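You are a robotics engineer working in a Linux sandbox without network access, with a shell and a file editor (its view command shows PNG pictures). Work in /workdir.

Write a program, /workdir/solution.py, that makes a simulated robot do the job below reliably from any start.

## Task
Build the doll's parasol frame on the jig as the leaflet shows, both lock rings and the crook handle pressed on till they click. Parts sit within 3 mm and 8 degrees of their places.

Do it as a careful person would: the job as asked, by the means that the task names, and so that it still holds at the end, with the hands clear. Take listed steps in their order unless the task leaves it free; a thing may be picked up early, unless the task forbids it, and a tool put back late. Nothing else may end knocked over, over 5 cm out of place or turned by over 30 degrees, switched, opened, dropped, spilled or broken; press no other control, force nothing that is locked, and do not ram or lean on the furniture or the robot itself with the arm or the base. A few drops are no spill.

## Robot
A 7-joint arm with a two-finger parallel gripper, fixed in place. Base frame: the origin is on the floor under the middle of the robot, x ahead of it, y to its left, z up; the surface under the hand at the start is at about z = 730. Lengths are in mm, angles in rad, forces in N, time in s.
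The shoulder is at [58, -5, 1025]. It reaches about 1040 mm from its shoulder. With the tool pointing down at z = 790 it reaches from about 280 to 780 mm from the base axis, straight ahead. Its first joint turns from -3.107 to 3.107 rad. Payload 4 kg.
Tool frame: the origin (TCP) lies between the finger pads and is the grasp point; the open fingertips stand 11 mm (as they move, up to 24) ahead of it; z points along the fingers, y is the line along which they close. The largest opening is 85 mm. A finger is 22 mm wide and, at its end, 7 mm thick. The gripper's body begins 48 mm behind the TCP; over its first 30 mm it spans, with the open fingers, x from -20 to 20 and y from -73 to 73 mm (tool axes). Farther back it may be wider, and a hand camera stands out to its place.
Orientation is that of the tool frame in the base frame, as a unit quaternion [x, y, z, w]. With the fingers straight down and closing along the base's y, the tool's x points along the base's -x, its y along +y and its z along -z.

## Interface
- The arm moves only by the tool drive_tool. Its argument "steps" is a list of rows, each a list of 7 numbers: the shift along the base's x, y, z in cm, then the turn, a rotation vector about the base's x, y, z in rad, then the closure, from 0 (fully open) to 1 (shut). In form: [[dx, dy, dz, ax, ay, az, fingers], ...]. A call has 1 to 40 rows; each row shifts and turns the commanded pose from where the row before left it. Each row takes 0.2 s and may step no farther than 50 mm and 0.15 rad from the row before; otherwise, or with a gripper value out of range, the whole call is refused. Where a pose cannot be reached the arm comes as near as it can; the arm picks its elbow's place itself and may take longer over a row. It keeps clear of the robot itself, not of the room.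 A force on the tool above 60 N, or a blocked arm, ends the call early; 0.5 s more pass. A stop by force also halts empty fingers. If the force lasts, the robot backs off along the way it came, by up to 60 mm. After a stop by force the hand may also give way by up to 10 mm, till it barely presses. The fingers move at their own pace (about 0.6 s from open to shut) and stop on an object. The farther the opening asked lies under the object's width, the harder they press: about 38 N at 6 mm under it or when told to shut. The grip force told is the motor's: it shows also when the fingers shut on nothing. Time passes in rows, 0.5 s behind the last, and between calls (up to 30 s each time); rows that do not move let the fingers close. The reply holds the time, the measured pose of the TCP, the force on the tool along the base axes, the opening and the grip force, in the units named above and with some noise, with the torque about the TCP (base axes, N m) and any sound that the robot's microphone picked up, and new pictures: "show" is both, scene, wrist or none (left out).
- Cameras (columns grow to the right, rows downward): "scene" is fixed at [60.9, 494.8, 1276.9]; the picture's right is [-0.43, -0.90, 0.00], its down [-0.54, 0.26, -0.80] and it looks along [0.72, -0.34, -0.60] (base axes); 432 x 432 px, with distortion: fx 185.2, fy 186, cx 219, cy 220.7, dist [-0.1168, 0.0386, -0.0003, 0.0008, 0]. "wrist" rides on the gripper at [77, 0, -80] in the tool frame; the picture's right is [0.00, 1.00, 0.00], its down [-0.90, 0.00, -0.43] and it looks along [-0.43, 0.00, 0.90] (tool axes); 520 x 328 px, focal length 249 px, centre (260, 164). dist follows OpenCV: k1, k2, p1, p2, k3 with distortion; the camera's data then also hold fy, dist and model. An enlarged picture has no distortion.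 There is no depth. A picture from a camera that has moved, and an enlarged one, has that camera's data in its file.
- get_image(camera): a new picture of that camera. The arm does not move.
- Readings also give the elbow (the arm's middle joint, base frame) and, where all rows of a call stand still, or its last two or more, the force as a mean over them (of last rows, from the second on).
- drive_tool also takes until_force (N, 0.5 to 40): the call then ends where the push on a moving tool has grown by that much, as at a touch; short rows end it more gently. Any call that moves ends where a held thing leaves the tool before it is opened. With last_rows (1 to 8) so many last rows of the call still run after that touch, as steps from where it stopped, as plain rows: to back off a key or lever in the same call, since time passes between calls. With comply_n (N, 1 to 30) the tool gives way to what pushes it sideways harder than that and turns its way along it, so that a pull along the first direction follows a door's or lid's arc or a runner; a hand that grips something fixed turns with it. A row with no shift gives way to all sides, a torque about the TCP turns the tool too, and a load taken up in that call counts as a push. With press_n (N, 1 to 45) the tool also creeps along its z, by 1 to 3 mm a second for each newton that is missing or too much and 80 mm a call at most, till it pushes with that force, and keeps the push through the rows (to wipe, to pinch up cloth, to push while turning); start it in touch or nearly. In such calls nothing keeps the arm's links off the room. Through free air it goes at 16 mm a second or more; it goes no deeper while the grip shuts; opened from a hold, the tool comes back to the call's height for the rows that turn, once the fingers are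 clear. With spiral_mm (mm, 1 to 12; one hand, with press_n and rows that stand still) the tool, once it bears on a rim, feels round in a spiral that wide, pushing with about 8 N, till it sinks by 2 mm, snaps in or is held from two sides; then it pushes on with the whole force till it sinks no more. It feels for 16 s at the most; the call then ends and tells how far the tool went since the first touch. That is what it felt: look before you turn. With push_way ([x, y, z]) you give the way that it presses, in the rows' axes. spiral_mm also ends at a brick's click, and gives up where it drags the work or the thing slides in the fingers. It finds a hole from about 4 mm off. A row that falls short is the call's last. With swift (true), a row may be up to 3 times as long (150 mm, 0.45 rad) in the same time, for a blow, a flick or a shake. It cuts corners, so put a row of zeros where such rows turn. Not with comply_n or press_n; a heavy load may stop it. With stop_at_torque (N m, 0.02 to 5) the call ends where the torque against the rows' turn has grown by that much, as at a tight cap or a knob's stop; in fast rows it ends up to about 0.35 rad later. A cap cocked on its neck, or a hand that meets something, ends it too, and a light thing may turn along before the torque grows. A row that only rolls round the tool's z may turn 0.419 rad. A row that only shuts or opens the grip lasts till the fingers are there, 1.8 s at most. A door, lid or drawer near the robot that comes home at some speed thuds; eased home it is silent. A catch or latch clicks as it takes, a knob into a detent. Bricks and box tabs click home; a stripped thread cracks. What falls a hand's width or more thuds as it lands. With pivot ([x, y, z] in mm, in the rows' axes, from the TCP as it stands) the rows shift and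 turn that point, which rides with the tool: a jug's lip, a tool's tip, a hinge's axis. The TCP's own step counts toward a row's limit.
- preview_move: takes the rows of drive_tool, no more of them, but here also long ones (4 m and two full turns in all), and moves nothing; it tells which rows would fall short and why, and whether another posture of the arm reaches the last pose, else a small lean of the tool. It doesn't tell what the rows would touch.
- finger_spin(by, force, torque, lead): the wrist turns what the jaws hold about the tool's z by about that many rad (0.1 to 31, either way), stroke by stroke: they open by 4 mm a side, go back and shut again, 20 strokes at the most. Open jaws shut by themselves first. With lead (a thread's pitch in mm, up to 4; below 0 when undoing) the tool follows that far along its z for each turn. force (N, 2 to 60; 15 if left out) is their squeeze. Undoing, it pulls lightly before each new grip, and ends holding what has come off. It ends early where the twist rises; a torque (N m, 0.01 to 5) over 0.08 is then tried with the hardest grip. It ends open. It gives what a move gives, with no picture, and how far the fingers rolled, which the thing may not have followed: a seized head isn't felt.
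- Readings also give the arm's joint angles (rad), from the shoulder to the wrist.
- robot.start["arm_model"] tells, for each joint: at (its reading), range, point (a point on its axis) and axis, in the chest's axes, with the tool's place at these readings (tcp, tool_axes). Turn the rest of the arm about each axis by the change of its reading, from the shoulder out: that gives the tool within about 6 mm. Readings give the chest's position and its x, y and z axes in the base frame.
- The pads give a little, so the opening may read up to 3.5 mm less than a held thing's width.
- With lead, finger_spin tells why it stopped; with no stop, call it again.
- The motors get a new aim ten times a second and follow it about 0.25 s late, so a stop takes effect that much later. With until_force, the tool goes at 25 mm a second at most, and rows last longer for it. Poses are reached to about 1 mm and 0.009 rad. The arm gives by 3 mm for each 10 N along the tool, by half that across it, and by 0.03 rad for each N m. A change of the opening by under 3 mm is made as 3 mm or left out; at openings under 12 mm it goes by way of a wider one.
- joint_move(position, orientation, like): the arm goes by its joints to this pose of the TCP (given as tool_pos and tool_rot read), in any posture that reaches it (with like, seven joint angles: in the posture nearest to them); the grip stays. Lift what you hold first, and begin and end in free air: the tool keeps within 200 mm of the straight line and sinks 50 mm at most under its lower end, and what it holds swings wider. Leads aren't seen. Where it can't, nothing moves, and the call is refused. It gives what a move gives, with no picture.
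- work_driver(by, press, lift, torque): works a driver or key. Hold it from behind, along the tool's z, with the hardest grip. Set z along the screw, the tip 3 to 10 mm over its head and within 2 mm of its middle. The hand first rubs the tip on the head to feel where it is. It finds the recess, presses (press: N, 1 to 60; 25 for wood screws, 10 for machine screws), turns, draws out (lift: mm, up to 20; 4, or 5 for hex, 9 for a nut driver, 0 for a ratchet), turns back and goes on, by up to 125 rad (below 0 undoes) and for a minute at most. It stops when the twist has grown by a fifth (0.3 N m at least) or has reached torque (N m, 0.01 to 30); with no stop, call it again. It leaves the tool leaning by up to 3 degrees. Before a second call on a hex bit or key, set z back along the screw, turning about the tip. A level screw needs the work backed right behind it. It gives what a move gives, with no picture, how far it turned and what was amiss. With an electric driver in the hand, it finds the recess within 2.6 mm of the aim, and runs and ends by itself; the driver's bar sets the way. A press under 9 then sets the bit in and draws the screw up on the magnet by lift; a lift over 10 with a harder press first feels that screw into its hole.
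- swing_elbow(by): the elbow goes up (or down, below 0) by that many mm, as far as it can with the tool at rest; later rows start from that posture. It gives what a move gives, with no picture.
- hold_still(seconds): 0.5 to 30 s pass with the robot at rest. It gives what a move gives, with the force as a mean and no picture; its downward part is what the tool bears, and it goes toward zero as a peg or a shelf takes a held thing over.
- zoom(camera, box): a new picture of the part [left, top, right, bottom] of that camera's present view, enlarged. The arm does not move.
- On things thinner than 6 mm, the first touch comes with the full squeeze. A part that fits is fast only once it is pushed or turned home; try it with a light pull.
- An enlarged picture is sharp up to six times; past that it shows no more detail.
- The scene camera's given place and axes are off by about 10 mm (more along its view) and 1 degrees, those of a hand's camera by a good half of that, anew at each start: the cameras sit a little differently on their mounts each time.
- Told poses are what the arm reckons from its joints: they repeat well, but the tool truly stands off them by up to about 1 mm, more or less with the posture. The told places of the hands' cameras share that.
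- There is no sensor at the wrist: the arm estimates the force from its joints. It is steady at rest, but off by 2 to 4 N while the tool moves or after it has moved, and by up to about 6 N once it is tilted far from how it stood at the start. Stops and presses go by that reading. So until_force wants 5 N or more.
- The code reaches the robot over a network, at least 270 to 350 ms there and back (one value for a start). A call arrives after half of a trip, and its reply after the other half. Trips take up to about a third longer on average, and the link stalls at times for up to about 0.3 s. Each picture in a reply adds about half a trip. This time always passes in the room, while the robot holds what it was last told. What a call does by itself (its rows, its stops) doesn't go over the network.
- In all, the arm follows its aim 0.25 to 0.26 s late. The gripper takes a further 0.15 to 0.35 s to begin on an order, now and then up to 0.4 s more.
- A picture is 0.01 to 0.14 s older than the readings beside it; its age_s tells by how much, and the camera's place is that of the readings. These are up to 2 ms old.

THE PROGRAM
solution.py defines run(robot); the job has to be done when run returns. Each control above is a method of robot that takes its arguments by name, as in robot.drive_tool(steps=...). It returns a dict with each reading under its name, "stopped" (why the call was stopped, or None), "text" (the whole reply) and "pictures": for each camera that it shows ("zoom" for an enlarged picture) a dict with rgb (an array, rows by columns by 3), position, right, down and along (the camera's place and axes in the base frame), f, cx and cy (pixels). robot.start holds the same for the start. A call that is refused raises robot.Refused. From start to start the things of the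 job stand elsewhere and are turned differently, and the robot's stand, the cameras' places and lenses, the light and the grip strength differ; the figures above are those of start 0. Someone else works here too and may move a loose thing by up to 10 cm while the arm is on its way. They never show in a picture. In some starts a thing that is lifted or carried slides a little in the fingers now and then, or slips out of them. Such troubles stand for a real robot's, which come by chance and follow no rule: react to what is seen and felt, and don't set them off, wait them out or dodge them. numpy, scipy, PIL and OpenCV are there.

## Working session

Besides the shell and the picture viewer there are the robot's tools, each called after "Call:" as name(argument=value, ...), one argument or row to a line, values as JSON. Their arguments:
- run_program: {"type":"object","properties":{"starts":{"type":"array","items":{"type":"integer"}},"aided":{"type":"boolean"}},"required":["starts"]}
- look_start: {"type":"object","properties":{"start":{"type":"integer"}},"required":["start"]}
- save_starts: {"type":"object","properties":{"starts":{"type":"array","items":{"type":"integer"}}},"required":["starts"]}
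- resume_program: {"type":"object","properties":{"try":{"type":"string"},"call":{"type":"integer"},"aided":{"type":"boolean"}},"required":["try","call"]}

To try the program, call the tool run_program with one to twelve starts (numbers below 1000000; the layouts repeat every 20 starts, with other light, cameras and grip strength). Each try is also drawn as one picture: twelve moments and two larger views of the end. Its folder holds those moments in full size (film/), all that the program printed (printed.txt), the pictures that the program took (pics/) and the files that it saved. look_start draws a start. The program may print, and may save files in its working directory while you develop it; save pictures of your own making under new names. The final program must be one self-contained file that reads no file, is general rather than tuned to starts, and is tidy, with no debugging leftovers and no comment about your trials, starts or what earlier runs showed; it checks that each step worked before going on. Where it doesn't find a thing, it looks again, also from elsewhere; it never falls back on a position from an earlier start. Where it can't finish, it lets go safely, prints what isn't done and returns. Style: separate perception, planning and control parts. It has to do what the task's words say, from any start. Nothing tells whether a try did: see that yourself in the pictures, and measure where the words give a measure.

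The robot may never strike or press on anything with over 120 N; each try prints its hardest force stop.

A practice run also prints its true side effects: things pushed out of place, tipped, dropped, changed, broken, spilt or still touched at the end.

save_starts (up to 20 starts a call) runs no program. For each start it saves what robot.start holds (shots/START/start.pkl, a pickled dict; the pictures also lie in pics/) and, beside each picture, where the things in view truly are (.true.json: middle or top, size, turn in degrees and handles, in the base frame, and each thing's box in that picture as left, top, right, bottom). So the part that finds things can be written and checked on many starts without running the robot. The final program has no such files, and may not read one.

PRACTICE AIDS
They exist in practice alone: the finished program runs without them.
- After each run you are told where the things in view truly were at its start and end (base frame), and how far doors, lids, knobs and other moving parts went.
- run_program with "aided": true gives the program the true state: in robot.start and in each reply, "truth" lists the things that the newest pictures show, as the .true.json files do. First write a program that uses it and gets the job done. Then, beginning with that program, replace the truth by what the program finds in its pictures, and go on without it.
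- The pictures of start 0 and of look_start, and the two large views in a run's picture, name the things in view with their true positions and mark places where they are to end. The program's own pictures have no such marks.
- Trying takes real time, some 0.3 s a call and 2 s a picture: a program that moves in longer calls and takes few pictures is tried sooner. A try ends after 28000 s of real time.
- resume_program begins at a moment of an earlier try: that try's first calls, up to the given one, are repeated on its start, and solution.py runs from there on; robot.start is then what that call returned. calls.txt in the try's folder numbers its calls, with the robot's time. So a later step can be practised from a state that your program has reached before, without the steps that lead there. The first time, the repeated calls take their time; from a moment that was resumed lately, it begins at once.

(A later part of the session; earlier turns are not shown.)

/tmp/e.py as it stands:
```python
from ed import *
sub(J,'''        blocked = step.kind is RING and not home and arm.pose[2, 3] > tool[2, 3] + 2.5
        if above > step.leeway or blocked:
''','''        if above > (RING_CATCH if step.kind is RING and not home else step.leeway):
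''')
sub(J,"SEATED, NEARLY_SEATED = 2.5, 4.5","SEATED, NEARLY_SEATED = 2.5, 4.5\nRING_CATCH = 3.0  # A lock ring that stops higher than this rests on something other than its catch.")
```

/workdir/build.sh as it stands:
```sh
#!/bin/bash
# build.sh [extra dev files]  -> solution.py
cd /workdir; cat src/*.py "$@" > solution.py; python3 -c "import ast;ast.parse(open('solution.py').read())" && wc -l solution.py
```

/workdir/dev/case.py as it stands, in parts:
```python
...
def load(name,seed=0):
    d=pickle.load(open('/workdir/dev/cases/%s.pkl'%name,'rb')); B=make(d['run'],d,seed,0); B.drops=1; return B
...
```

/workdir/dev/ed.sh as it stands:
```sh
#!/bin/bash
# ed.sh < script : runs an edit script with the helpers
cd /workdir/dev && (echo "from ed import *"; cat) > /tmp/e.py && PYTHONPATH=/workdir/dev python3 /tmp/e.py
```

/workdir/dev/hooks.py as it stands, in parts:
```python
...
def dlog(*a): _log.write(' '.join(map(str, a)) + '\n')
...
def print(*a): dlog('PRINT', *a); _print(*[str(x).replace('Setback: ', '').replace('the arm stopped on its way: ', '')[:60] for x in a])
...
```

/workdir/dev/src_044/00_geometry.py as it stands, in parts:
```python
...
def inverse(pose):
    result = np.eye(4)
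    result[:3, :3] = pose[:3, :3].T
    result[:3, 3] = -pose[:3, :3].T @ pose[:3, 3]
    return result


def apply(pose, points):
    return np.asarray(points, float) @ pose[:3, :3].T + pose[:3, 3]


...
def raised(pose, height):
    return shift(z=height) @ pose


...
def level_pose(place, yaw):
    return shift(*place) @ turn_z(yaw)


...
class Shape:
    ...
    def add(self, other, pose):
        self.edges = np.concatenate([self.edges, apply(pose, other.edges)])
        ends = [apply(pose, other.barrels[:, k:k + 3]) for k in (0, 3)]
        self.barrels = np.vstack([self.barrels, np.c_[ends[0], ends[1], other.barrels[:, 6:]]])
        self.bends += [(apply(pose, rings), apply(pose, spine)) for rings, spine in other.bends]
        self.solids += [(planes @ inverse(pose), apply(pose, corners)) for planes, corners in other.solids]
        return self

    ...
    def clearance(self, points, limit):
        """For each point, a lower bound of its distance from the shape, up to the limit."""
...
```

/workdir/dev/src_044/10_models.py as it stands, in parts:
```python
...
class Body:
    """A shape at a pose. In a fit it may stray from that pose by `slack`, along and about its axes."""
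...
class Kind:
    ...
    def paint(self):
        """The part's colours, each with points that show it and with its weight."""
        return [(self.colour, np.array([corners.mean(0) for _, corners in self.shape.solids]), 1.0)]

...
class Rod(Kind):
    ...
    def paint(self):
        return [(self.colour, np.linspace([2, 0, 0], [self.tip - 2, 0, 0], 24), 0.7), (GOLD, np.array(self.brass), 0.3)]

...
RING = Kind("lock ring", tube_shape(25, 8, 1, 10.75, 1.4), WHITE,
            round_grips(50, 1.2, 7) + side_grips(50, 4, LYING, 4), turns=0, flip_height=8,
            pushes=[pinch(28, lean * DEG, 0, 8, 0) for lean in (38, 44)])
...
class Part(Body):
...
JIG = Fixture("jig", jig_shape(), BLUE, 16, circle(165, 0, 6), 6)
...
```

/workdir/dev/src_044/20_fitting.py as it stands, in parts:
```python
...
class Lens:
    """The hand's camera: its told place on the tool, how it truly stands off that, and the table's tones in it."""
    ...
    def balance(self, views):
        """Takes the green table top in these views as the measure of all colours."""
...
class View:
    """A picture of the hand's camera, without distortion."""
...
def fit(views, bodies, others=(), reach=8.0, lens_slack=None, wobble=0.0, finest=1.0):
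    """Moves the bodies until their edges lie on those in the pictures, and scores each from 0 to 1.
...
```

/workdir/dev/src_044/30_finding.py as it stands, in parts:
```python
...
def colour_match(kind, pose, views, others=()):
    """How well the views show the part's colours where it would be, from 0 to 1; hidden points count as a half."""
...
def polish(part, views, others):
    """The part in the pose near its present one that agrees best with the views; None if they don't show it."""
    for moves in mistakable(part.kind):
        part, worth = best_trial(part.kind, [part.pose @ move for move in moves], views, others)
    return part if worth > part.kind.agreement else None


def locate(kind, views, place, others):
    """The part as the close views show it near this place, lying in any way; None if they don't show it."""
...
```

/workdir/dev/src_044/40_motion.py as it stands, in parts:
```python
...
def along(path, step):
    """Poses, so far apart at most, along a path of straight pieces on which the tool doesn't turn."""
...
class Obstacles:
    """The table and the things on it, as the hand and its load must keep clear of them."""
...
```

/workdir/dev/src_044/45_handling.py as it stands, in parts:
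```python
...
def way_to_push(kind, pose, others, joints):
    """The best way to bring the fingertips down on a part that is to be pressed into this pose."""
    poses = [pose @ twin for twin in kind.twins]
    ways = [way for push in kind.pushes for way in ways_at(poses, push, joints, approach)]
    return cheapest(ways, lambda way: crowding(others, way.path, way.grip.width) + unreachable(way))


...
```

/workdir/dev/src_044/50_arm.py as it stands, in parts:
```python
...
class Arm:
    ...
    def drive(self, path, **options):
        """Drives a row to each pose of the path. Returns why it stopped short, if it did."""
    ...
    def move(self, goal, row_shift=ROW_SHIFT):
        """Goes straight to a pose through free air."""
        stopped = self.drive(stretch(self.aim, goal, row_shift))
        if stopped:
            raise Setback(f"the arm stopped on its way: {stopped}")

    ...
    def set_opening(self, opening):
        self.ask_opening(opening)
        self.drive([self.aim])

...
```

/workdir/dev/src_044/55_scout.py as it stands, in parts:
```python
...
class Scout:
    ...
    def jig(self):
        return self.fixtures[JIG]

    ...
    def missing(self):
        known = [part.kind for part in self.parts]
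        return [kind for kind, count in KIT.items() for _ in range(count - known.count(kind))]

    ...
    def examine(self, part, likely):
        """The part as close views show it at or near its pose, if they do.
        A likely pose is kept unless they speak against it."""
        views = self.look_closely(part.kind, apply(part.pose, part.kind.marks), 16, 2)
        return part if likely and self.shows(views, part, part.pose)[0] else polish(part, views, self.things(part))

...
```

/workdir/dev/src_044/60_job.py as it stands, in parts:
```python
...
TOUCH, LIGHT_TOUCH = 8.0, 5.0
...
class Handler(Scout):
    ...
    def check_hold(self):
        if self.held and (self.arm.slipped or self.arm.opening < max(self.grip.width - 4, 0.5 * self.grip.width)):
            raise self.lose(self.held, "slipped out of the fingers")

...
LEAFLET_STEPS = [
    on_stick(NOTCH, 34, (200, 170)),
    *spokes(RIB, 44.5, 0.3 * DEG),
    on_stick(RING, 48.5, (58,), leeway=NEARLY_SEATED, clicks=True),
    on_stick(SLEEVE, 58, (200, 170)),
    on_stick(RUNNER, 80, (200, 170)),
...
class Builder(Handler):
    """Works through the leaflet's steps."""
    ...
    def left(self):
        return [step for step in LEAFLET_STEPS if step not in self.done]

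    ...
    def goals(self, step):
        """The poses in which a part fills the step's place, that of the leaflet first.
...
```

```bash
cd /workdir && cat src/45_handling.py
```

```text
# ======================================================================================
# Planning: grips, the ways to and from the parts' places, and viewpoints
# ======================================================================================

HOVER, LIFT_OFF = 38.0, 3.0
STEEPEST = 62 * DEG
PAD_ROOM, BULK_ROOM = 0.6, 3.0


@dataclass
class Way:
    """How the hand takes or leaves a part that has this pose: its path down, the posture that it needs,
    and the shifts by which it gets the part out."""
    grip: Grip
    pose: np.ndarray
    path: list
    joints: np.ndarray
    cost: float
    exit: tuple = ()


def easiest_posture(tool, joints):
    """What it costs to hold the tool at this pose, coming from these joints, and the posture for it."""
    options = postures(tool) if tool[2, 2] < -np.cos(STEEPEST) else []
    if not len(options):
        return UNUSABLE, joints
    costs = strain(options, *forward(options)) + 0.2 * np.abs(options - joints).max(1)
    return costs.min(), options[costs.argmin()]


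def crowding(obstacles, path, opening):
    """What it costs to pass this near to the things around."""
    pads, bulk = hand_bodies(opening)
    poses = along(path, 6)[::-1]
    if obstacles.room_on(poses, [pads], 2, PAD_ROOM) < PAD_ROOM:
        return UNUSABLE
    room = obstacles.room_on(poses, [bulk], 14, BULK_ROOM)
    return UNUSABLE if room < BULK_ROOM else ((14 - room) / 8) ** 2


def unreachable(way):
    """What it costs if no posture gets through the way's path."""
    return UNUSABLE * (work_strain(way.path) >= UNUSABLE)


def cheapest(ways, extra_cost):
    """The best usable way; extra_cost is slow, and is asked only about ways that may still win."""
    best = None
    for way in sorted(ways, key=lambda way: way.cost):
        if way.cost >= (UNUSABLE if best is None else best.cost - 0.3):
            break
        way.cost += extra_cost(way)
        if way.cost < (UNUSABLE if best is None else best.cost):
            best = way
    return best


def approach(tool):
    """The path down to a grip, along the pads' faces."""
    across = tool[:3, 1]
    return [shift(*(HOVER * unit(UP - across * across[2]))) @ tool, tool]


def ways_at(poses, grip, joints, path_to):
    for pose in poses:
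        tool = pose @ grip.pose
        cost, posture = easiest_posture(tool, joints)
        if cost < UNUSABLE:
            yield Way(grip, pose, path_to(tool), posture, cost + 6 * tool[2, 1] ** 2)


def way_to_leave(poses, height, grip, others, joints):
    """The best way to lower a part, held with this grip, from that height into one of the poses."""
    def extra_cost(way):
        opened = crowding(others, approach(way.path[1]), grip.opening)
        if opened >= UNUSABLE or unreachable(way):
            return UNUSABLE
        return max(opened, crowding(others, way.path, grip.width))

    return cheapest(ways_at(poses, grip, joints, lambda tool: [raised(tool, height), tool]), extra_cost)


def way_to_push(kind, pose, others, joints):
    """The best way to bring the fingertips down on a part that is to be pressed into this pose."""
    poses = [pose @ twin for twin in kind.twins]
    ways = [way for push in kind.pushes for way in ways_at(poses, push, joints, approach)]
    return cheapest(ways, lambda way: crowding(others, way.path, way.grip.width) + unreachable(way))


def shifted(pose, shifts):
    return [pose] + [shift(*step) @ pose for step in shifts]


def snag(part, obstacles, shifts):
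    """How much deeper than at first a part gets into other things as it goes by these shifts."""
    itself = [Body(part.shape, np.eye(4))]
    start = raised(part.pose, LIFT_OFF)
    path = along(shifted(start, shifts), 4)
    return max(obstacles.room_on([start], itself, 0) - obstacles.room_on(path, itself, 0), 0)


def exits(part, obstacles):
    """The ways out for a part, with their costs: straight up or, if something lies over it, after a slide."""
    ways = [(snag(part, obstacles, [80 * UP]), 0, (HOVER * UP,))]
    if ways[0][0] > 0.7:
        slides = [length * heading(angle) for length in (8, 18, 32, 50) for angle in np.arange(0, 360, 30) * DEG]
        slides += [side * length * part.pose[:3, 0]
                   for length in (15, 35, 60) for side in (1, -1) if side * part.pose[2, 0] > -0.1]
        ways += [(snag(part, obstacles, [slide, slide + 80 * UP]), 1 + norm(slide) / 25,
                  (LIFT_OFF * UP, LIFT_OFF * UP + slide, HOVER * UP + slide)) for slide in slides]
    return sorted(((3 * depth + cost, shifts) for depth, cost, shifts in ways), key=lambda way: way[0])[:6]


class Pickup:
    """The ways to take a part from among the other things, worked out as they are needed."""

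    def __init__(self, part, others, joints, play=12.0):
        self.part, self.itself, self.others, self.joints = part, Obstacles([part]), Obstacles(others), joints
        grips = [replace(grip, play=min(grip.play, play)) for grip in part.kind.grips_at(part.pose)]
        self.grips = sorted(grips, key=lambda grip: grip.cost)
        self.exits = exits(part, self.others)
        self.way_with = functools.cache(self._way_with)

    def _way_with(self, grip):
        def extra_cost(way):
            path = approach(raised(way.path[1], grip.sink))
            opened = crowding(self.others, path, grip.opening)
            if opened >= UNUSABLE or crowding(self.itself, way.path, grip.opening) >= UNUSABLE:
                return UNUSABLE
            for cost, way.exit in self.exits:
                shut = crowding(self.others, shifted(path[1], way.exit)[::-1], grip.width)
                if shut < UNUSABLE and cost < self.exits[0][0] + 3:
                    return max(opened, shut) + cost - self.exits[0][0] + unreachable(way)
            return UNUSABLE

        kind, pose = self.part.kind, self.part.pose
        level = pose if kind.turns else pose @ turn_z(bearing(pose[2]))
        poses = [pose] if isinstance(kind, Rod) else [level @ twin for twin in kind.twins]
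        return cheapest(ways_at(poses, grip, self.joints, approach), extra_cost)

    def way_to(self, poses, height, suits=None):
        """The way to take the part, with a grip that suits, so that it can be lowered into one of the poses."""
        best, least, misses = None, UNUSABLE, 0
        levels = np.unique(np.round([pose[2] for pose in poses], 3).reshape(-1, 4), axis=0)
        for grip in filter(suits, self.grips):
            if grip.cost > least - 0.7 or misses > 40:
                break
            slants, pads = levels @ grip.pose[:, 2], apply(grip.pose, pads_shape(round(grip.opening)).corners)
            lowest = (pads @ levels[:, :3].T + levels[:, 3]).min(0)
            if not np.any((slants < -np.cos(STEEPEST)) & (lowest > TABLE_Z + PAD_ROOM)):
                continue
            take = self.way_with(grip)
            leave = take and way_to_leave(poses, height, grip, self.others, take.joints)
            misses += take is not None and leave is None and len(poses) > 2
            if leave and grip.cost + take.cost + leave.cost < least:
                best, least = take, grip.cost + take.cost + leave.cost
        return best


def roomier(part, obstacles, chart):
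    """The level shifts, with their costs, by which a part can slide to where taller things leave it more room."""
    points = apply(part.pose, skin(part.shape))
    tall = KDTree(obstacles.points[obstacles.points[:, 2] > points[:, 2].min() + 3, :2])

    def cramp(step):
        middle = part.middle + step
        hemmed_in = np.sqrt(np.mean(np.maximum(40 - tall.query((points + step)[:, :2])[0], 0) ** 2))
        near_edge = max(90 - chart.inland(middle[None])[0], 0)
        hard_to_reach = max(abs(norm((middle - SHOULDER)[:2]) - 490) - 150, 0)
        return hemmed_in / 2 + norm(step) / 40 + near_edge / 8 + hard_to_reach / 12

    steps = [length * heading(angle) for length in (14, 28, 45, 70) for angle in np.arange(0, 360, 15) * DEG]
    free = (step for step in sorted(steps, key=cramp) if snag(part, obstacles, [step]) < 0.7)
    return [(cramp(step), step) for step in itertools.islice(free, 8)]


def plan_drag(part, others, joints, chart):
    """How the shut fingertips, pressed on a part, can drag it to where it has more room.
    The way's pose is where the part ends."""
    obstacles, itself, points = Obstacles(others), Obstacles([part]), apply(part.pose, skin(part.shape))
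    tops = [point for point, near in zip(points, KDTree(points[:, :2]).query_ball_point(points[:, :2], 12))
            if point[2] > points[near, 2].max() - 0.5]
    steps, sides, ways = roomier(part, obstacles, chart), np.arange(0, 360, 30) * DEG, []
    for top, side, lean, aside in itertools.product(tops[::len(tops) // 8 + 1], sides, (0, 25), (0, 4, -4)):
        tool = shift(*top) @ tool_axes(side, lean * DEG) @ shift(-10 * np.sign(lean), aside, -fingertip(0))
        cost, posture = easiest_posture(tool, joints)
        if cost < UNUSABLE and (crowding(obstacles, [raised(tool, -1)], 0)
                                + crowding(itself, [raised(tool, 3)], 0) < UNUSABLE):
            cost += lean / 12 + abs(aside) / 4 + norm((top - part.middle)[:2]) / 30
            for cramp, step in steps:
                path = [raised(tool, HOVER), tool, shift(*step) @ tool]
                ways.append(Way(None, shift(*step) @ part.pose, path, posture, cost + cramp))

    def extra_cost(way):
        return crowding(obstacles, [*way.path, raised(way.path[-1], HOVER)], 0) + unreachable(way)

    return cheapest(ways, extra_cost)


def free_places(chart, things, radius, half_length=0.0):
    """Sets of level poses, one for each yaw, that leave room on the bare table round a stretch of their x axes.
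    They are well within reach and away from the table's edges; the first set is the best."""
    bare, places = chart.table.copy(), chart.places.reshape(-1, 2)
    for body in things:
        bare &= ~chart.footprint(apply(body.pose, body.shape.corners))
    rooms = cv2.distanceTransform(bare, cv2.DIST_L2, 5) * chart.cell
    places = places[(rooms.ravel() > radius) & (norm(places - SHOULDER[:2]) < 720)]
    remote = np.maximum(norm(places - SHOULDER[:2]) - 520, 0) + 3 * np.maximum(100 - chart.inland(places), 0)
    sets = [[], [], []]
    for yaw in np.arange(0, 360, 30) * DEG:
        room = np.min([chart.read(rooms, places + x * heading(yaw)[:2])
                       for x in np.linspace(-half_length, half_length, 7)], 0)
        cost = remote + 3 * np.maximum(radius + 40 - room, 0) + UNUSABLE * (room < radius)
        for poses in sets:
            if cost.min(initial=UNUSABLE) < UNUSABLE:
                poses.append(level_pose([*places[cost.argmin()], TABLE_Z], yaw))
                cost[norm(places - poses[-1][:2, 3]) < 70] = UNUSABLE
    return list(filter(None, sets))


def overhangs(rod, slabs, things):
    """Poses in which a rod lies across a slab's edge with its plain end jutting out, rolled just so far that it
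    falls upright when let go. Fingers that hold that end by the rod's top and bottom have room beside the slab."""
    poses, obstacles = [], Obstacles(things)
    bed = Shape().box((-8, rod.tip + 4), (-8, 8), (2, 25))
    for fixture, body in slabs:
        for start, end in zip(fixture.patch, np.roll(fixture.patch, -1, 0)):
            for point in np.linspace(start, end, int(norm(end - start) / 10))[2:-2]:
                edge = body.pose @ level_pose(point + fixture.level * UP, bearing(end - start) - np.pi / 2)
                place = edge @ shift(25 - rod.tip)
                if 300 < norm(apply(place, rod.middle)[:2] - SHOULDER[:2]) < 660 and obstacles.room(bed, place, 2) > 1:
                    poses += [place @ shift(rod.middle[0]) @ rod.resting(turn_x(roll * DEG)) for roll in (40, -40)]
    return poses


def resting_places(kind, chart, fixtures, things):
    """Sets of poses in which a part may be set down for a new grip, the more useful ones first.
    Each comes with a test of the grips that suit it, if not all do."""
    radius, half_length = (35, kind.radius) if isinstance(kind, Rod) else (kind.radius + 25, 0.0)
    free = free_places(chart, things, radius, half_length)

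    def on_table(attitudes, height=0.0):
        """A part that lies is easiest to set upright when its top points at the robot."""
        for places in free:
            poses = [raised(place, height) @ kind.resting(attitude) for place in places for attitude in attitudes]
            facing = [pose for pose in poses if pose[:2, 2] @ unit((SHOULDER - pose[:3, 3])[:2]) > 0.8]
            yield from ((some, None) for some in (facing, poses) if some)

    if isinstance(kind, Rod):
        obstacles = Obstacles([thing for thing in things if isinstance(thing, Part)])
        lanes = [fixtures[RACK].pose @ place for held, place in RACK.holds if held is kind]
        lanes = [lane for lane in lanes if obstacles.room(kind.shape, lane, 5) > 4]
        for lane in sorted(lanes, key=lambda lane: norm(lane[:2, 3] - SHOULDER[:2]))[:3]:
            yield [lane], lambda grip: grip.settled is None
        yield from on_table([np.eye(4)], 2.0)
        slabs = [(fixture, fixtures[fixture]) for fixture in (BOARD, RACK)]
        yield overhangs(kind, slabs, things), lambda grip: grip.pose[0, 3] > kind.tip - 25
        yield from on_table([turn_x(roll * DEG) for roll in (90, -90, 135, -135)], 3.0)
    elif kind is CROOK:
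        for height in (0.0, 6.0):
            yield from on_table([turn_x(np.pi / 2), turn_x(-np.pi / 2)], height)
        yield from on_table([turn_x(roll * DEG) @ turn_z(spin * DEG) for roll in (90, -90) for spin in (50, -50)], 4.0)
    else:
        safe_tilt = 0.6 * np.arctan2(kind.shape.corners[:, 0].max(), kind.middle[2])
        for tilt, height in ((0, 0.0), (0, 6.0), (safe_tilt, 5.0), (np.pi / 2, 0.0)):
            yield from on_table([turn_y(-tilt), turn_x(tilt)][:1 + (kind.turns > 0 and tilt > 0)], height)


def viewpoint(point, distance, side, elevation):
    """The tool's pose that shows the point from that side, a little above the fingers."""
    eye = point + distance * (heading(side) * np.cos(elevation) + UP * np.sin(elevation))
    axes = tool_axes(side, 76 * DEG - elevation)
    return shift(*(eye - apply(axes, NOMINAL_MOUNT[:3, 3]))) @ axes


def plan_view(point, distance, elevation, obstacles, joints, carried, side=None, avoid=()):
    """A free viewpoint that the arm gets to easily: near the given side, and away from the sides to avoid."""
    ways = []
    for azimuth, slant, farther in itertools.product(np.arange(0, 360, 15) * DEG, (0, 15, -15), (1, 1.25, 1.6)):
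        tool = viewpoint(point, farther * distance, azimuth, elevation + slant * DEG)
        cost = abs(slant) / 15 + 12 * (farther - 1)
        cost += sum(6 * max(0, 1 - abs(wrap(azimuth - other)) / 1.5) for other in avoid)
        ways.append(Way(None, tool, [tool], joints, cost + (0 if side is None else 4 * wrap(azimuth - side) ** 2)))

    def extra_cost(way):
        cost, eye = easiest_posture(way.pose, joints)[0], apply(way.pose, NOMINAL_MOUNT[:3, 3])
        if cost >= UNUSABLE or obstacles.room_on(way.path, carried, 21, 20) < 20:
            return UNUSABLE
        sight = point + np.linspace(0.2, 1, 25)[:, None] * (eye - point)
        return cost + 1.5 * any(body.shape.clearance(apply(inverse(body.pose), sight), 15).min() < 12
                                for body in obstacles.bodies)

    best = cheapest(ways, extra_cost)
    return best and best.pose
```

```bash
cd /workdir && cat > dev/jsonviews.py <<'E'
from devlib import *
def jpic(run,n):
    f=glob.glob('/workdir/runs/%s/pics/%03d_*.json'%(run,n)); f=[x for x in f if 'scene' not in x and 'true' not in x][0]
    d=json.load(open(f)); d['rgb']=cv2.imread(f[:-5]+'.png')[...,::-1].copy(); return d
def numbers(run): return sorted({int(os.path.basename(f)[:3]) for f in glob.glob('/workdir/runs/%s/pics/*.png'%run)})
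def jlens(run,jig,over=7):
    L=Lens(); L.told_places=[np.zeros(6)]; ns=numbers(run)[1:]
    vs=[View(jpic(run,n),L,85) for n in ns[:over+4]]; L.balance(vs[:over])
    J=Body(JIG.shape,jig,(6,6,0,0,0,0.04)); ls=[6,6,10,0.012,0.012,0.012]
    fit(vs[:over],[J],reach=7,lens_slack=ls,wobble=0.4); fit(vs[over:],[J],reach=10,lens_slack=ls,wobble=0.4)
    return L,J
E
cat > dev/t213.py <<'E'
from jsonviews import *
run='046_start213'
L,J=jlens(run,level_pose([552,170,730],-np.pi/2)); print(J.pose,J.score)
W=[J]+[Part(s.kind.shape,J.pose@s.place,kind=s.kind) for s in LEAFLET_STEPS[:7]]
vs=[View(jpic(run,n),L,62) for n in (206,208,212)]
for place in ([552,170,760],[552,170,745],[552,170,780]):
    p=locate(RING,vs[:2],np.array(place,float),W)
    print(p and (p.middle,p.pose[2,:3],p.score))
    if p:
        q=polish(p,vs,W); print('  ',q and (q.middle,q.pose[2,:3],q.score))
goal=J.pose@LEAFLET_STEPS[7].place
j=np.array([-0.466, 0.618, -0.927, 1.401, 0.492, 1.363, 2.672])
w=way_to_push(RING,goal,Obstacles(W),j); print(w and w.cost)
E
cd dev && python3 t213.py; grep -n "pushes" ../src/10_models.py
```

```text
[[  0.     1.     0.   552.68]
 [ -1.     0.     0.   170.79]
 [  0.     0.     1.   730.  ]
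 [  0.     0.     0.     1.  ]] 0.7735942576468731
(array([552.69, 171.07, 783.79]), array([ 0.  , -0.01,  1.  ]), 0.8429117320588728)
   (array([552.67, 171.03, 783.78]), array([ 0., -0.,  1.]), 0.8315208844160974)
(array([554.93, 169.23, 760.73]), array([0.28, 0.04, 0.96]), 0.4488479086624285)
   (array([553.11, 171.53, 763.83]), array([-0.15,  0.06,  0.99]), 0.5399915511530193)
(array([552.7 , 171.07, 783.82]), array([0.01, 0.  , 1.  ]), 0.8439325675749687)
   (array([552.68, 171.03, 783.78]), array([0., 0., 1.]), 0.8299661341190531)
0.9396971999924513
268:    `pushes` are like grips, but set the fingertips on top of the part to press it home."""
276:    pushes: list = ()
378:            pushes=[pinch(28, lean * DEG, 0, 8, 0) for lean in (38, 44)])
384:CROOK = Kind("crook handle", crook_shape(), BROWN, crook_grips(), agreement=0.6, pushes=CROOK_PUSHES)
```

```bash
cd /workdir/dev && cat >> t213.py <<'E'
p=locate(RING,vs[:2],np.array([552,170,745.]),W); q=polish(p,vs,W)
for r in (p,q,Part(RING.shape,raised(goal,1.3),kind=RING)):
    pts=apply(r.pose,RING.paint[0][1]); d=-np.min([o.shape.clearance(apply(inverse(o.pose),pts),0) for o in W],0)
    print(len(pts),np.percentile(d,[50,60,70,80,90,100]), colour_match(RING,r.pose,vs,W), r.score, RING.agreement)
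E
python3 t213.py | tail -3; sed -n 255,422p ../src/10_models.py; cat slips.py | head -40
```

```text
8 [-0.    0.23  1.05  1.49  1.89  2.32] 0.5 0.4488479086624285 0.68
8 [-0.    0.   -0.   -0.    0.58  1.93] 0.5 0.5399915511530193 0.68
8 [-0.  0. -0. -0.  0.  0.] 0.9694665775579565 0.0 0.68
BLUE = ((-0.8, 0.0), (-143, -127), (0.2, 0.35))
WHITE = ((0.2, 0.9), (-180, 180), (0, 0.11))
BLACK = ((-2.5, -0.7), (-180, 180), (0, 0.12))
GREEN = ((-1.7, -0.4), (-64, -44), (0.35, 0.85))
GOLD = ((-1.2, 0.5), (5, 18), (0.7, 1.8))
RED = ((-1.3, 0.0), (68, 96), (0.6, 1.4))
BROWN = ((-1.4, -0.45), (39, 60), (0.3, 0.7))


@dataclass(eq=False)
class Kind:
    """A kind of part. It looks the same after each of so many turns (0: after any), and perhaps flipped over.
    A view of it agrees with its model by `agreement` at least; see judge.
    `pushes` are like grips, but set the fingertips on top of the part to press it home."""
    name: str
    shape: Shape
    colour: tuple
    grips: list = ()
    turns: int = 1
    flip_height: float = None
    agreement: float = 0.68
    pushes: list = ()

    def twins(self):
        """The poses in which the part looks the same."""
        count = self.turns or 24
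        flips = [np.eye(4)] + ([] if self.flip_height is None else [shift(z=self.flip_height) @ turn_x(np.pi)])
        return [flip @ turn_z(2 * np.pi * k / count) for flip in flips for k in range(count)]

    def with_twins(self, poses):
        return [pose @ twin for pose in poses for twin in self.twins[::1 if self.turns else 2]]

    def middle(self):
        return (self.shape.corners.min(0) + self.shape.corners.max(0)) / 2

    def radius(self):
        return norm(self.shape.corners - self.middle).max()

    def paint(self):
        """The part's colours, each with points that show it and with its weight."""
        return [(self.colour, np.array([corners.mean(0) for _, corners in self.shape.solids]), 1.0)]

    @property
    def marks(self):
        """The points to look at."""
        return self.middle[None]

    def grips_at(self, pose):
        return self.grips

    def resting(self, pose):
        """The part turned as in the pose, with its middle over the origin and its lowest point at z = 0."""
        pose = shift(*-apply(pose, self.middle)) @ pose
        return raised(pose, -apply(pose, self.shape.corners)[:, 2].min())

    def lies(self):
        """The distinct ways in which the part may lie or lean."""
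        ups, symmetries = [], np.array(self.twins)[:, :3, :3]
        for tilt, spin in itertools.product(np.arange(0, 181, 15) * DEG, np.arange(0, 360, 15) * DEG):
            up = np.sin(tilt) * heading(spin) + np.cos(tilt) * UP
            if all((symmetries @ up @ other).max() < np.cos(9 * DEG) for other in ups):
                ups.append(up)
        return [pose for pose in (self.resting(swing(up, UP)) for up in ups) if apply(pose, self.middle)[2] < 35]


@dataclass(eq=False)
class Rod(Kind):
    """A rib or a stretcher: its bar's tip and section, where it is best gripped, at which leans, and its brass."""
    tip: float = 0.0
    section: tuple = ()
    holds: tuple = ()
    leans: tuple = ()
    brass: tuple = ()

    def paint(self):
        return [(self.colour, np.linspace([2, 0, 0], [self.tip - 2, 0, 0], 24), 0.7), (GOLD, np.array(self.brass), 0.3)]

    @property
    def marks(self):
        return np.array([[0, 0, 0], [self.tip, 0, 0]])

    def grips_at(self, pose):
        """Grips across the faces that are nearest to upright, with the pads flat on them or nearer to upright."""
        roll, grips = np.arctan2(-pose[2, 1], pose[2, 2]), []
        for quarter in range(4):
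            askew = wrap(roll - quarter * np.pi / 2)
            shares = (0,) if abs(askew) < 3 * DEG else (0, 1) if abs(askew) < 14 * DEG else (0, 0.5, 1)
            for share, x, lean, under in itertools.product(shares, self.holds, self.leans, (4, 0, -1)):
                if abs(askew) < 55 * DEG:
                    grips.append(self._grip(quarter, share * askew, x, lean * DEG, under))
        return with_reversed(grips, 1.5)

    def _grip(self, quarter, askew, x, lean, under):
        across, upright = self.section[::-1] if quarter % 2 else self.section
        cosine, sine = np.cos(askew), abs(np.sin(askew))
        width, height = across * cosine + upright * sine, upright * cosine + across * sine
        cost = (min(abs(x - self.holds[0]) / 20, 1.2) + 1.5 * max(1 - under, 0) + 5 * sine
                + (quarter % 2) * abs(lean) / 0.3)
        flat = pinch(across, lean, x + np.copysign(11, lean), -height / 2 - under, cost, 7.0 if quarter % 2 else 12.0)
        flat = flat.moved(turn_x(quarter * np.pi / 2))
        return Grip(turn_x(askew) @ flat.pose, width, cost, flat.play,
                    settled=flat if askew else None, sink=1.5 * (under <= 0))


PIN_ENDS = ((0, 4.6, 0), (0, -4.6, 0))
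CLIP_WINGS = tuple((x, y, 8.5) for x in (68, 76) for y in (-4.6, 4.6))
LYING = (60, 75, 90)
CROOK_PUSHES = [Grip(shift(18, 0, 65.4) @ tool_axes(side) @ shift(z=-fingertip(0)), 0, 0)
                for side in np.arange(0, 360, 30) * DEG]
HUB_RIM_GRIPS = with_flipped(round_grips(50.1, 1.5, 12, 0.8) + side_grips(50.1, 7, LYING, 4), 14.5)
CUP_GRIPS = with_flipped(round_grips(30, 1.5, 12.5) + side_grips(30, 6.5, LYING, 4), 13) + round_grips(30, 4, 12.5)

NOTCH = Kind("notch", hub_shape(24), BLACK, round_grips(21, 15.5, 23) + HUB_RIM_GRIPS, turns=6)
RUNNER = Kind("runner", hub_shape(44), GREEN,
              round_grips(21, 22, 43) + side_grips(21, 33, LYING, 4) + HUB_RIM_GRIPS, turns=6)
RING = Kind("lock ring", tube_shape(25, 8, 1, 10.75, 1.4), WHITE,
            round_grips(50, 1.2, 7) + side_grips(50, 4, LYING, 4), turns=0, flip_height=8,
            pushes=[pinch(28, lean * DEG, 0, 8, 0) for lean in (38, 44)])
SLEEVE = Kind("sleeve", tube_shape(8.8, 22, 0.5, 5.35, 1.15), GOLD,
              round_grips(17.6, 4, 21.5) + side_grips(17.6, 13, LYING, 4), turns=0, flip_height=22)
CUP = Kind("tip cup", cup_shape(), GOLD, CUP_GRIPS, turns=0)
COLLAR = Kind("collar", tube_shape(8.95, 11, 2.2, 3.3, 1.05), RED,
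              round_grips(17.8, 1.2, 8.8) + side_grips(17.8, 5.5, LYING, 4), turns=0, flip_height=11, agreement=0.6)
CROOK = Kind("crook handle", crook_shape(), BROWN, crook_grips(), agreement=0.6, pushes=CROOK_PUSHES)
RIB = Rod("rib", rib_shape(), BAMBOO, agreement=0.72, tip=148.7, section=(5, 7.7),
          holds=(50, 44, 22, 100, 120, 141), leans=(8, 4, 0, -12, -22, -32, -42), brass=PIN_ENDS + CLIP_WINGS)
STRETCHER = Rod("stretcher", rod_shape(-3, 86.2, 1.95, 2.9, 1.8), RED, flip_height=0, agreement=0.72, tip=86.2,
                section=(3.9, 5.8), holds=(47, 43, 39, 20, 62, 79), leans=(-20, -25, -15, -32, 0, 12), brass=PIN_ENDS)


@dataclass(eq=False)
class Part(Body):
    kind: Kind = None
    stray: bool = False

    @property
    def middle(self):
        return apply(self.pose, self.kind.middle)


@dataclass(eq=False)
class Fixture:
    """A thing that stands on the table: the level and the outline of its coloured patch, how many times that
    outline repeats in a turn, and the parts that the fixture holds at first."""
    name: str
    shape: Shape
    colour: tuple
    level: float
    patch: np.ndarray
    turns: int
    holds: list = field(default_factory=list)


JIG = Fixture("jig", jig_shape(), BLUE, 16, circle(165, 0, 6), 6)
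LEAFLET = Fixture("leaflet", leaflet_shape(), WHITE, 0, np.c_[rectangle(15, 210) + [15, 0], np.zeros(4)], 1)
BOARD = Fixture("board", board_shape(), WOOD, SLAB_TOP, np.c_[rectangle(85, 145), np.zeros(4)], 2,
                [(RING, shift(-42, -35, 18)), (RING, shift(42, -35, 18)), (SLEEVE, shift(-42, 35, 12)),
                 (COLLAR, shift(-42, 105, 16)), (CROOK, shift(29.8, 105, 12.4) @ turn_y(3.7 * DEG))])
RACK = Fixture("rack", rack_shape(), WOOD, SLAB_TOP, np.c_[rectangle(150, 107.5), np.zeros(4)], 2,
               [(RIB, shift(-25, lane, 25.85)) for lane in LANES]
               + [(STRETCHER, shift(-132, lane, 24.9)) for lane in LANES])
FIXTURES = (JIG, BOARD, RACK, LEAFLET)
import re,sys,glob
for f in sorted(sum([glob.glob('/workdir/runs/%s*/log.txt'%a) for a in sys.argv[1:]],[])):
    L=open(f).read().split('\n'); take=None; n=0
    for i,l in enumerate(L):
        if l.startswith('>> take'): take=l; ti=i; tg=None; n+=1
        m=re.match(r'\s+#\d+ ([\d.]+)s drive_tool(\d+)',l)
        if m and take and tg is None and m.group(2)=='1' and 'until_force' in L[i-1]: tg=float(m.group(1)); w=l.split(' w ')[1].split()[0]
        if 'held thing left' in l and m:
            print(f.split('/')[-2],i+1,'dt %.1f'%(float(m.group(1))-(tg or 0)),re.sub(r'\s+',' ',take[8:].split(' up ')[0]),re.sub(r'\s+',' ',(re.search(r' w [\d.]+ at \[.*?\]',take) or [''])[0]),'got',w,'|',re.sub(r'\s+',' ',re.search(r'pos \[.*?\]',l).group(0)),re.search(r'row \d+',l).group(0),'of',m.group(2))
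    print(f.split('/')[-2],'takes',n)
```

```bash
cd /workdir && dev/ed.sh <<'E'
sub(J,'''"""Sees whether a missing rod has fallen into the place that it was meant for."""''','''"""Sees whether a missing part has fallen into the place that it was meant for."""''')
sub(J,'''if isinstance(step.kind, Rod) and step.kind in self.missing():''','''if step.kind in self.missing():''')
E
sed -n 80,200p dev/hooks.py
```

```text
_best_fit = best_fit
def best_fit(views, body, poses, others, reach):
    caller = sys._getframe(1).f_code.co_name
    T = _best_fit(views, body, poses, others, reach)
    dlog('  best %s %s %.2f d %s |' % (caller, _name(body), body.score, D6(poses[len(poses) // 2 if len(poses) > 9 else 0], body.pose)), *['%.2f' % t.score for t in T[:6]])
    return T
_picture = Arm.picture; _npic = [0]
def _pic(self, *a, **kw):
    aim = self.aim; v = _picture(self, *a, **kw); _npic[0] += 1
    dlog('  pic%d #%d zoom %.1f view-aim %s q %s' % (_npic[0], self.robot.n, v.focal / 249.1, v.tool[:3, 3] - aim[:3, 3], self.joints))
    B = BUILDER[0]; done = {id(p): LEAFLET_STEPS.index(s) for s, p in B.done.items()}
    state = [(_name(b), b.pose, b.in_hand, done.get(id(b))) for b in [*B.fixtures.values(), *B.parts]]
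    cam = v.tool @ v.mount; L = self.lens
    pickle.dump(dict(png=cv2.imencode('.png', v.rgb)[1], f=v.focal, cx=v.centre[0], cy=v.centre[1], position=cam[:3, 3], right=cam[:3, 0], down=cam[:3, 1], along=cam[:3, 2], width=self.opening, lens=(L.pose, np.median(L.told_places, 0), None), state=state, call=self.robot.n, truth=self.robot.truth, grip=B.grip and (B.grip.pose, B.grip.width, B.grip.play), asked=self.asked_opening), open('v%03d.pkl' % _npic[0], 'wb'))
    return v
Arm.picture = _pic
BUILDER = [None]
_init = Builder.__init__
def _binit(self, arm):
    BUILDER[0] = self; arm.robot = Spy(arm.robot); _init(self, arm)
Builder.__init__ = _binit
def _wrap(cls, name, describe):
    f = getattr(cls, name)
    def g(self, *a, **kw):
        t = time.process_time(); d = describe(self, *a, **kw)
        if d is not None: dlog('>> %s %s' % (name, d))
        try: r = f(self, *a, **kw)
        except Exception as e:
            if not hasattr(e, 'told'): e.told = dlog('!! %s: %s' % (name, e if isinstance(e, (Setback, Impasse)) else __import__('traceback').format_exc()))
            raise
        if name in ('lower', 'press'): dlog('<< %s ended %.1f %s' % (name, r, self.arm.clicked))
        if name == 'advance' and d: dlog('<< advance cpu %.1f' % (time.process_time() - t))
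        return r
    setattr(cls, name, g)
def _grip(g): return 'w %.1f at %s z %s cost %.1f%s' % (g.width, g.pose[:3, 3].round(), g.pose[:3, 2], g.cost, ' askew' * bool(g.settled))
_wrap(Builder, 'advance', lambda s: '========== %d %s' % (LEAFLET_STEPS.index(s.left[0]), s.left[0].kind.name) if s.left else None)
_wrap(Builder, 'take', lambda s, p, w, **k: '%s at %s up %s %s waycost %.1f%s' % (p.kind.name, p.middle.round(), p.pose[2, :3], _grip(w.grip), w.cost, ' EXIT %s' % w.exit[1].round() if len(w.exit) > 1 else ''))
for _n in ('set_down', 'recover', 'overview', 'inspect', 'let_go', 'track_jig', 'recheck', 'drag', 'turn_over', 'push_home'): _wrap(Builder, _n, lambda s, *a, **k: '')
for _n in ('lower', 'press', 'put'): _wrap(Builder, _n, lambda s, *a, **k: None)
_wrap(Builder, 'release', lambda s, t, p: 'at %s up %s tool z %s' % (p[:3, 3].round(), p[2, :3], t[:3, 2]))
_wrap(Builder, 'identify', lambda s, k, p: '%s %s' % (k.name, p.round().tolist()))
_wrap(Builder, 'forget', lambda s, p: '%s %s' % (p.kind.name, p.middle.round()))
_print = print
def print(*a): dlog('PRINT', *a); _print(*[str(x).replace('Setback: ', '').replace('the arm stopped on its way: ', '')[:60] for x in a])
_wrap(Builder, 'stand_clear', lambda s: 'peak MB %d cpu %.0f' % (__import__('resource').getrusage(0).ru_maxrss / 1024, time.process_time()))
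```

```bash
cd /workdir && cat > dev/drop2.py <<'E'

# ---------------- dev: forced drops while lowering ----------------
_lower2 = Builder.lower; _DROPPED = set(); _RNG = [None]; _NEG = set()
def _dlower(self, tool, tight=(), past=2.0):
    if _RNG[0] is None: _RNG[0] = np.random.default_rng(int(abs(self.jig.pose[0, 3] * 1000)))
    rng = _RNG[0]; step = self.left[0]
    if self.held and tight and step not in _DROPPED:
        _DROPPED.add(step)
        if not isinstance(step.kind, Rod) or rng.random() < 0.25:
            arm = self.arm; h = arm.aim[2, 3] - tool[2, 3]
            to = h * rng.choice([1, rng.uniform(0.1, 1)])
            arm.move(raised(tool, h), 10)
            arm.drive(along([arm.aim, raised(tool, to)], 3)[1:] + [raised(tool, to)], until_force=TOUCH)
            dlog('PRINT FORCED DROP %s at %.0f of %.0f' % (step.kind.name, to, h))
            asked = arm.asked_opening
            arm.set_opening(self.grip.width + 5); arm.drive([arm.aim] * 2); arm.set_opening(asked); arm.gripping = True
            arm.slipped = True
            self.check_hold()
    return _lower2(self, tool, tight, past)
Builder.lower = _dlower
_fetch2 = Builder.fetch
def _dfetch(self, step):
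    if not isinstance(step.kind, Rod) and step not in _NEG:
        _NEG.add(step)
        p = self.examine(Part(step.kind.shape, self.goals(step)[0], kind=step.kind), True)
        dlog('PRINT NEGATIVE %s %s' % (step.kind.name, 'none' if p is None else 'FALSE POSITIVE %s' % p.middle))
    return _fetch2(self, step)
Builder.fetch = _dfetch
E
./build.sh dev/hooks.py dev/drop2.py
```

```text
2960 solution.py
```

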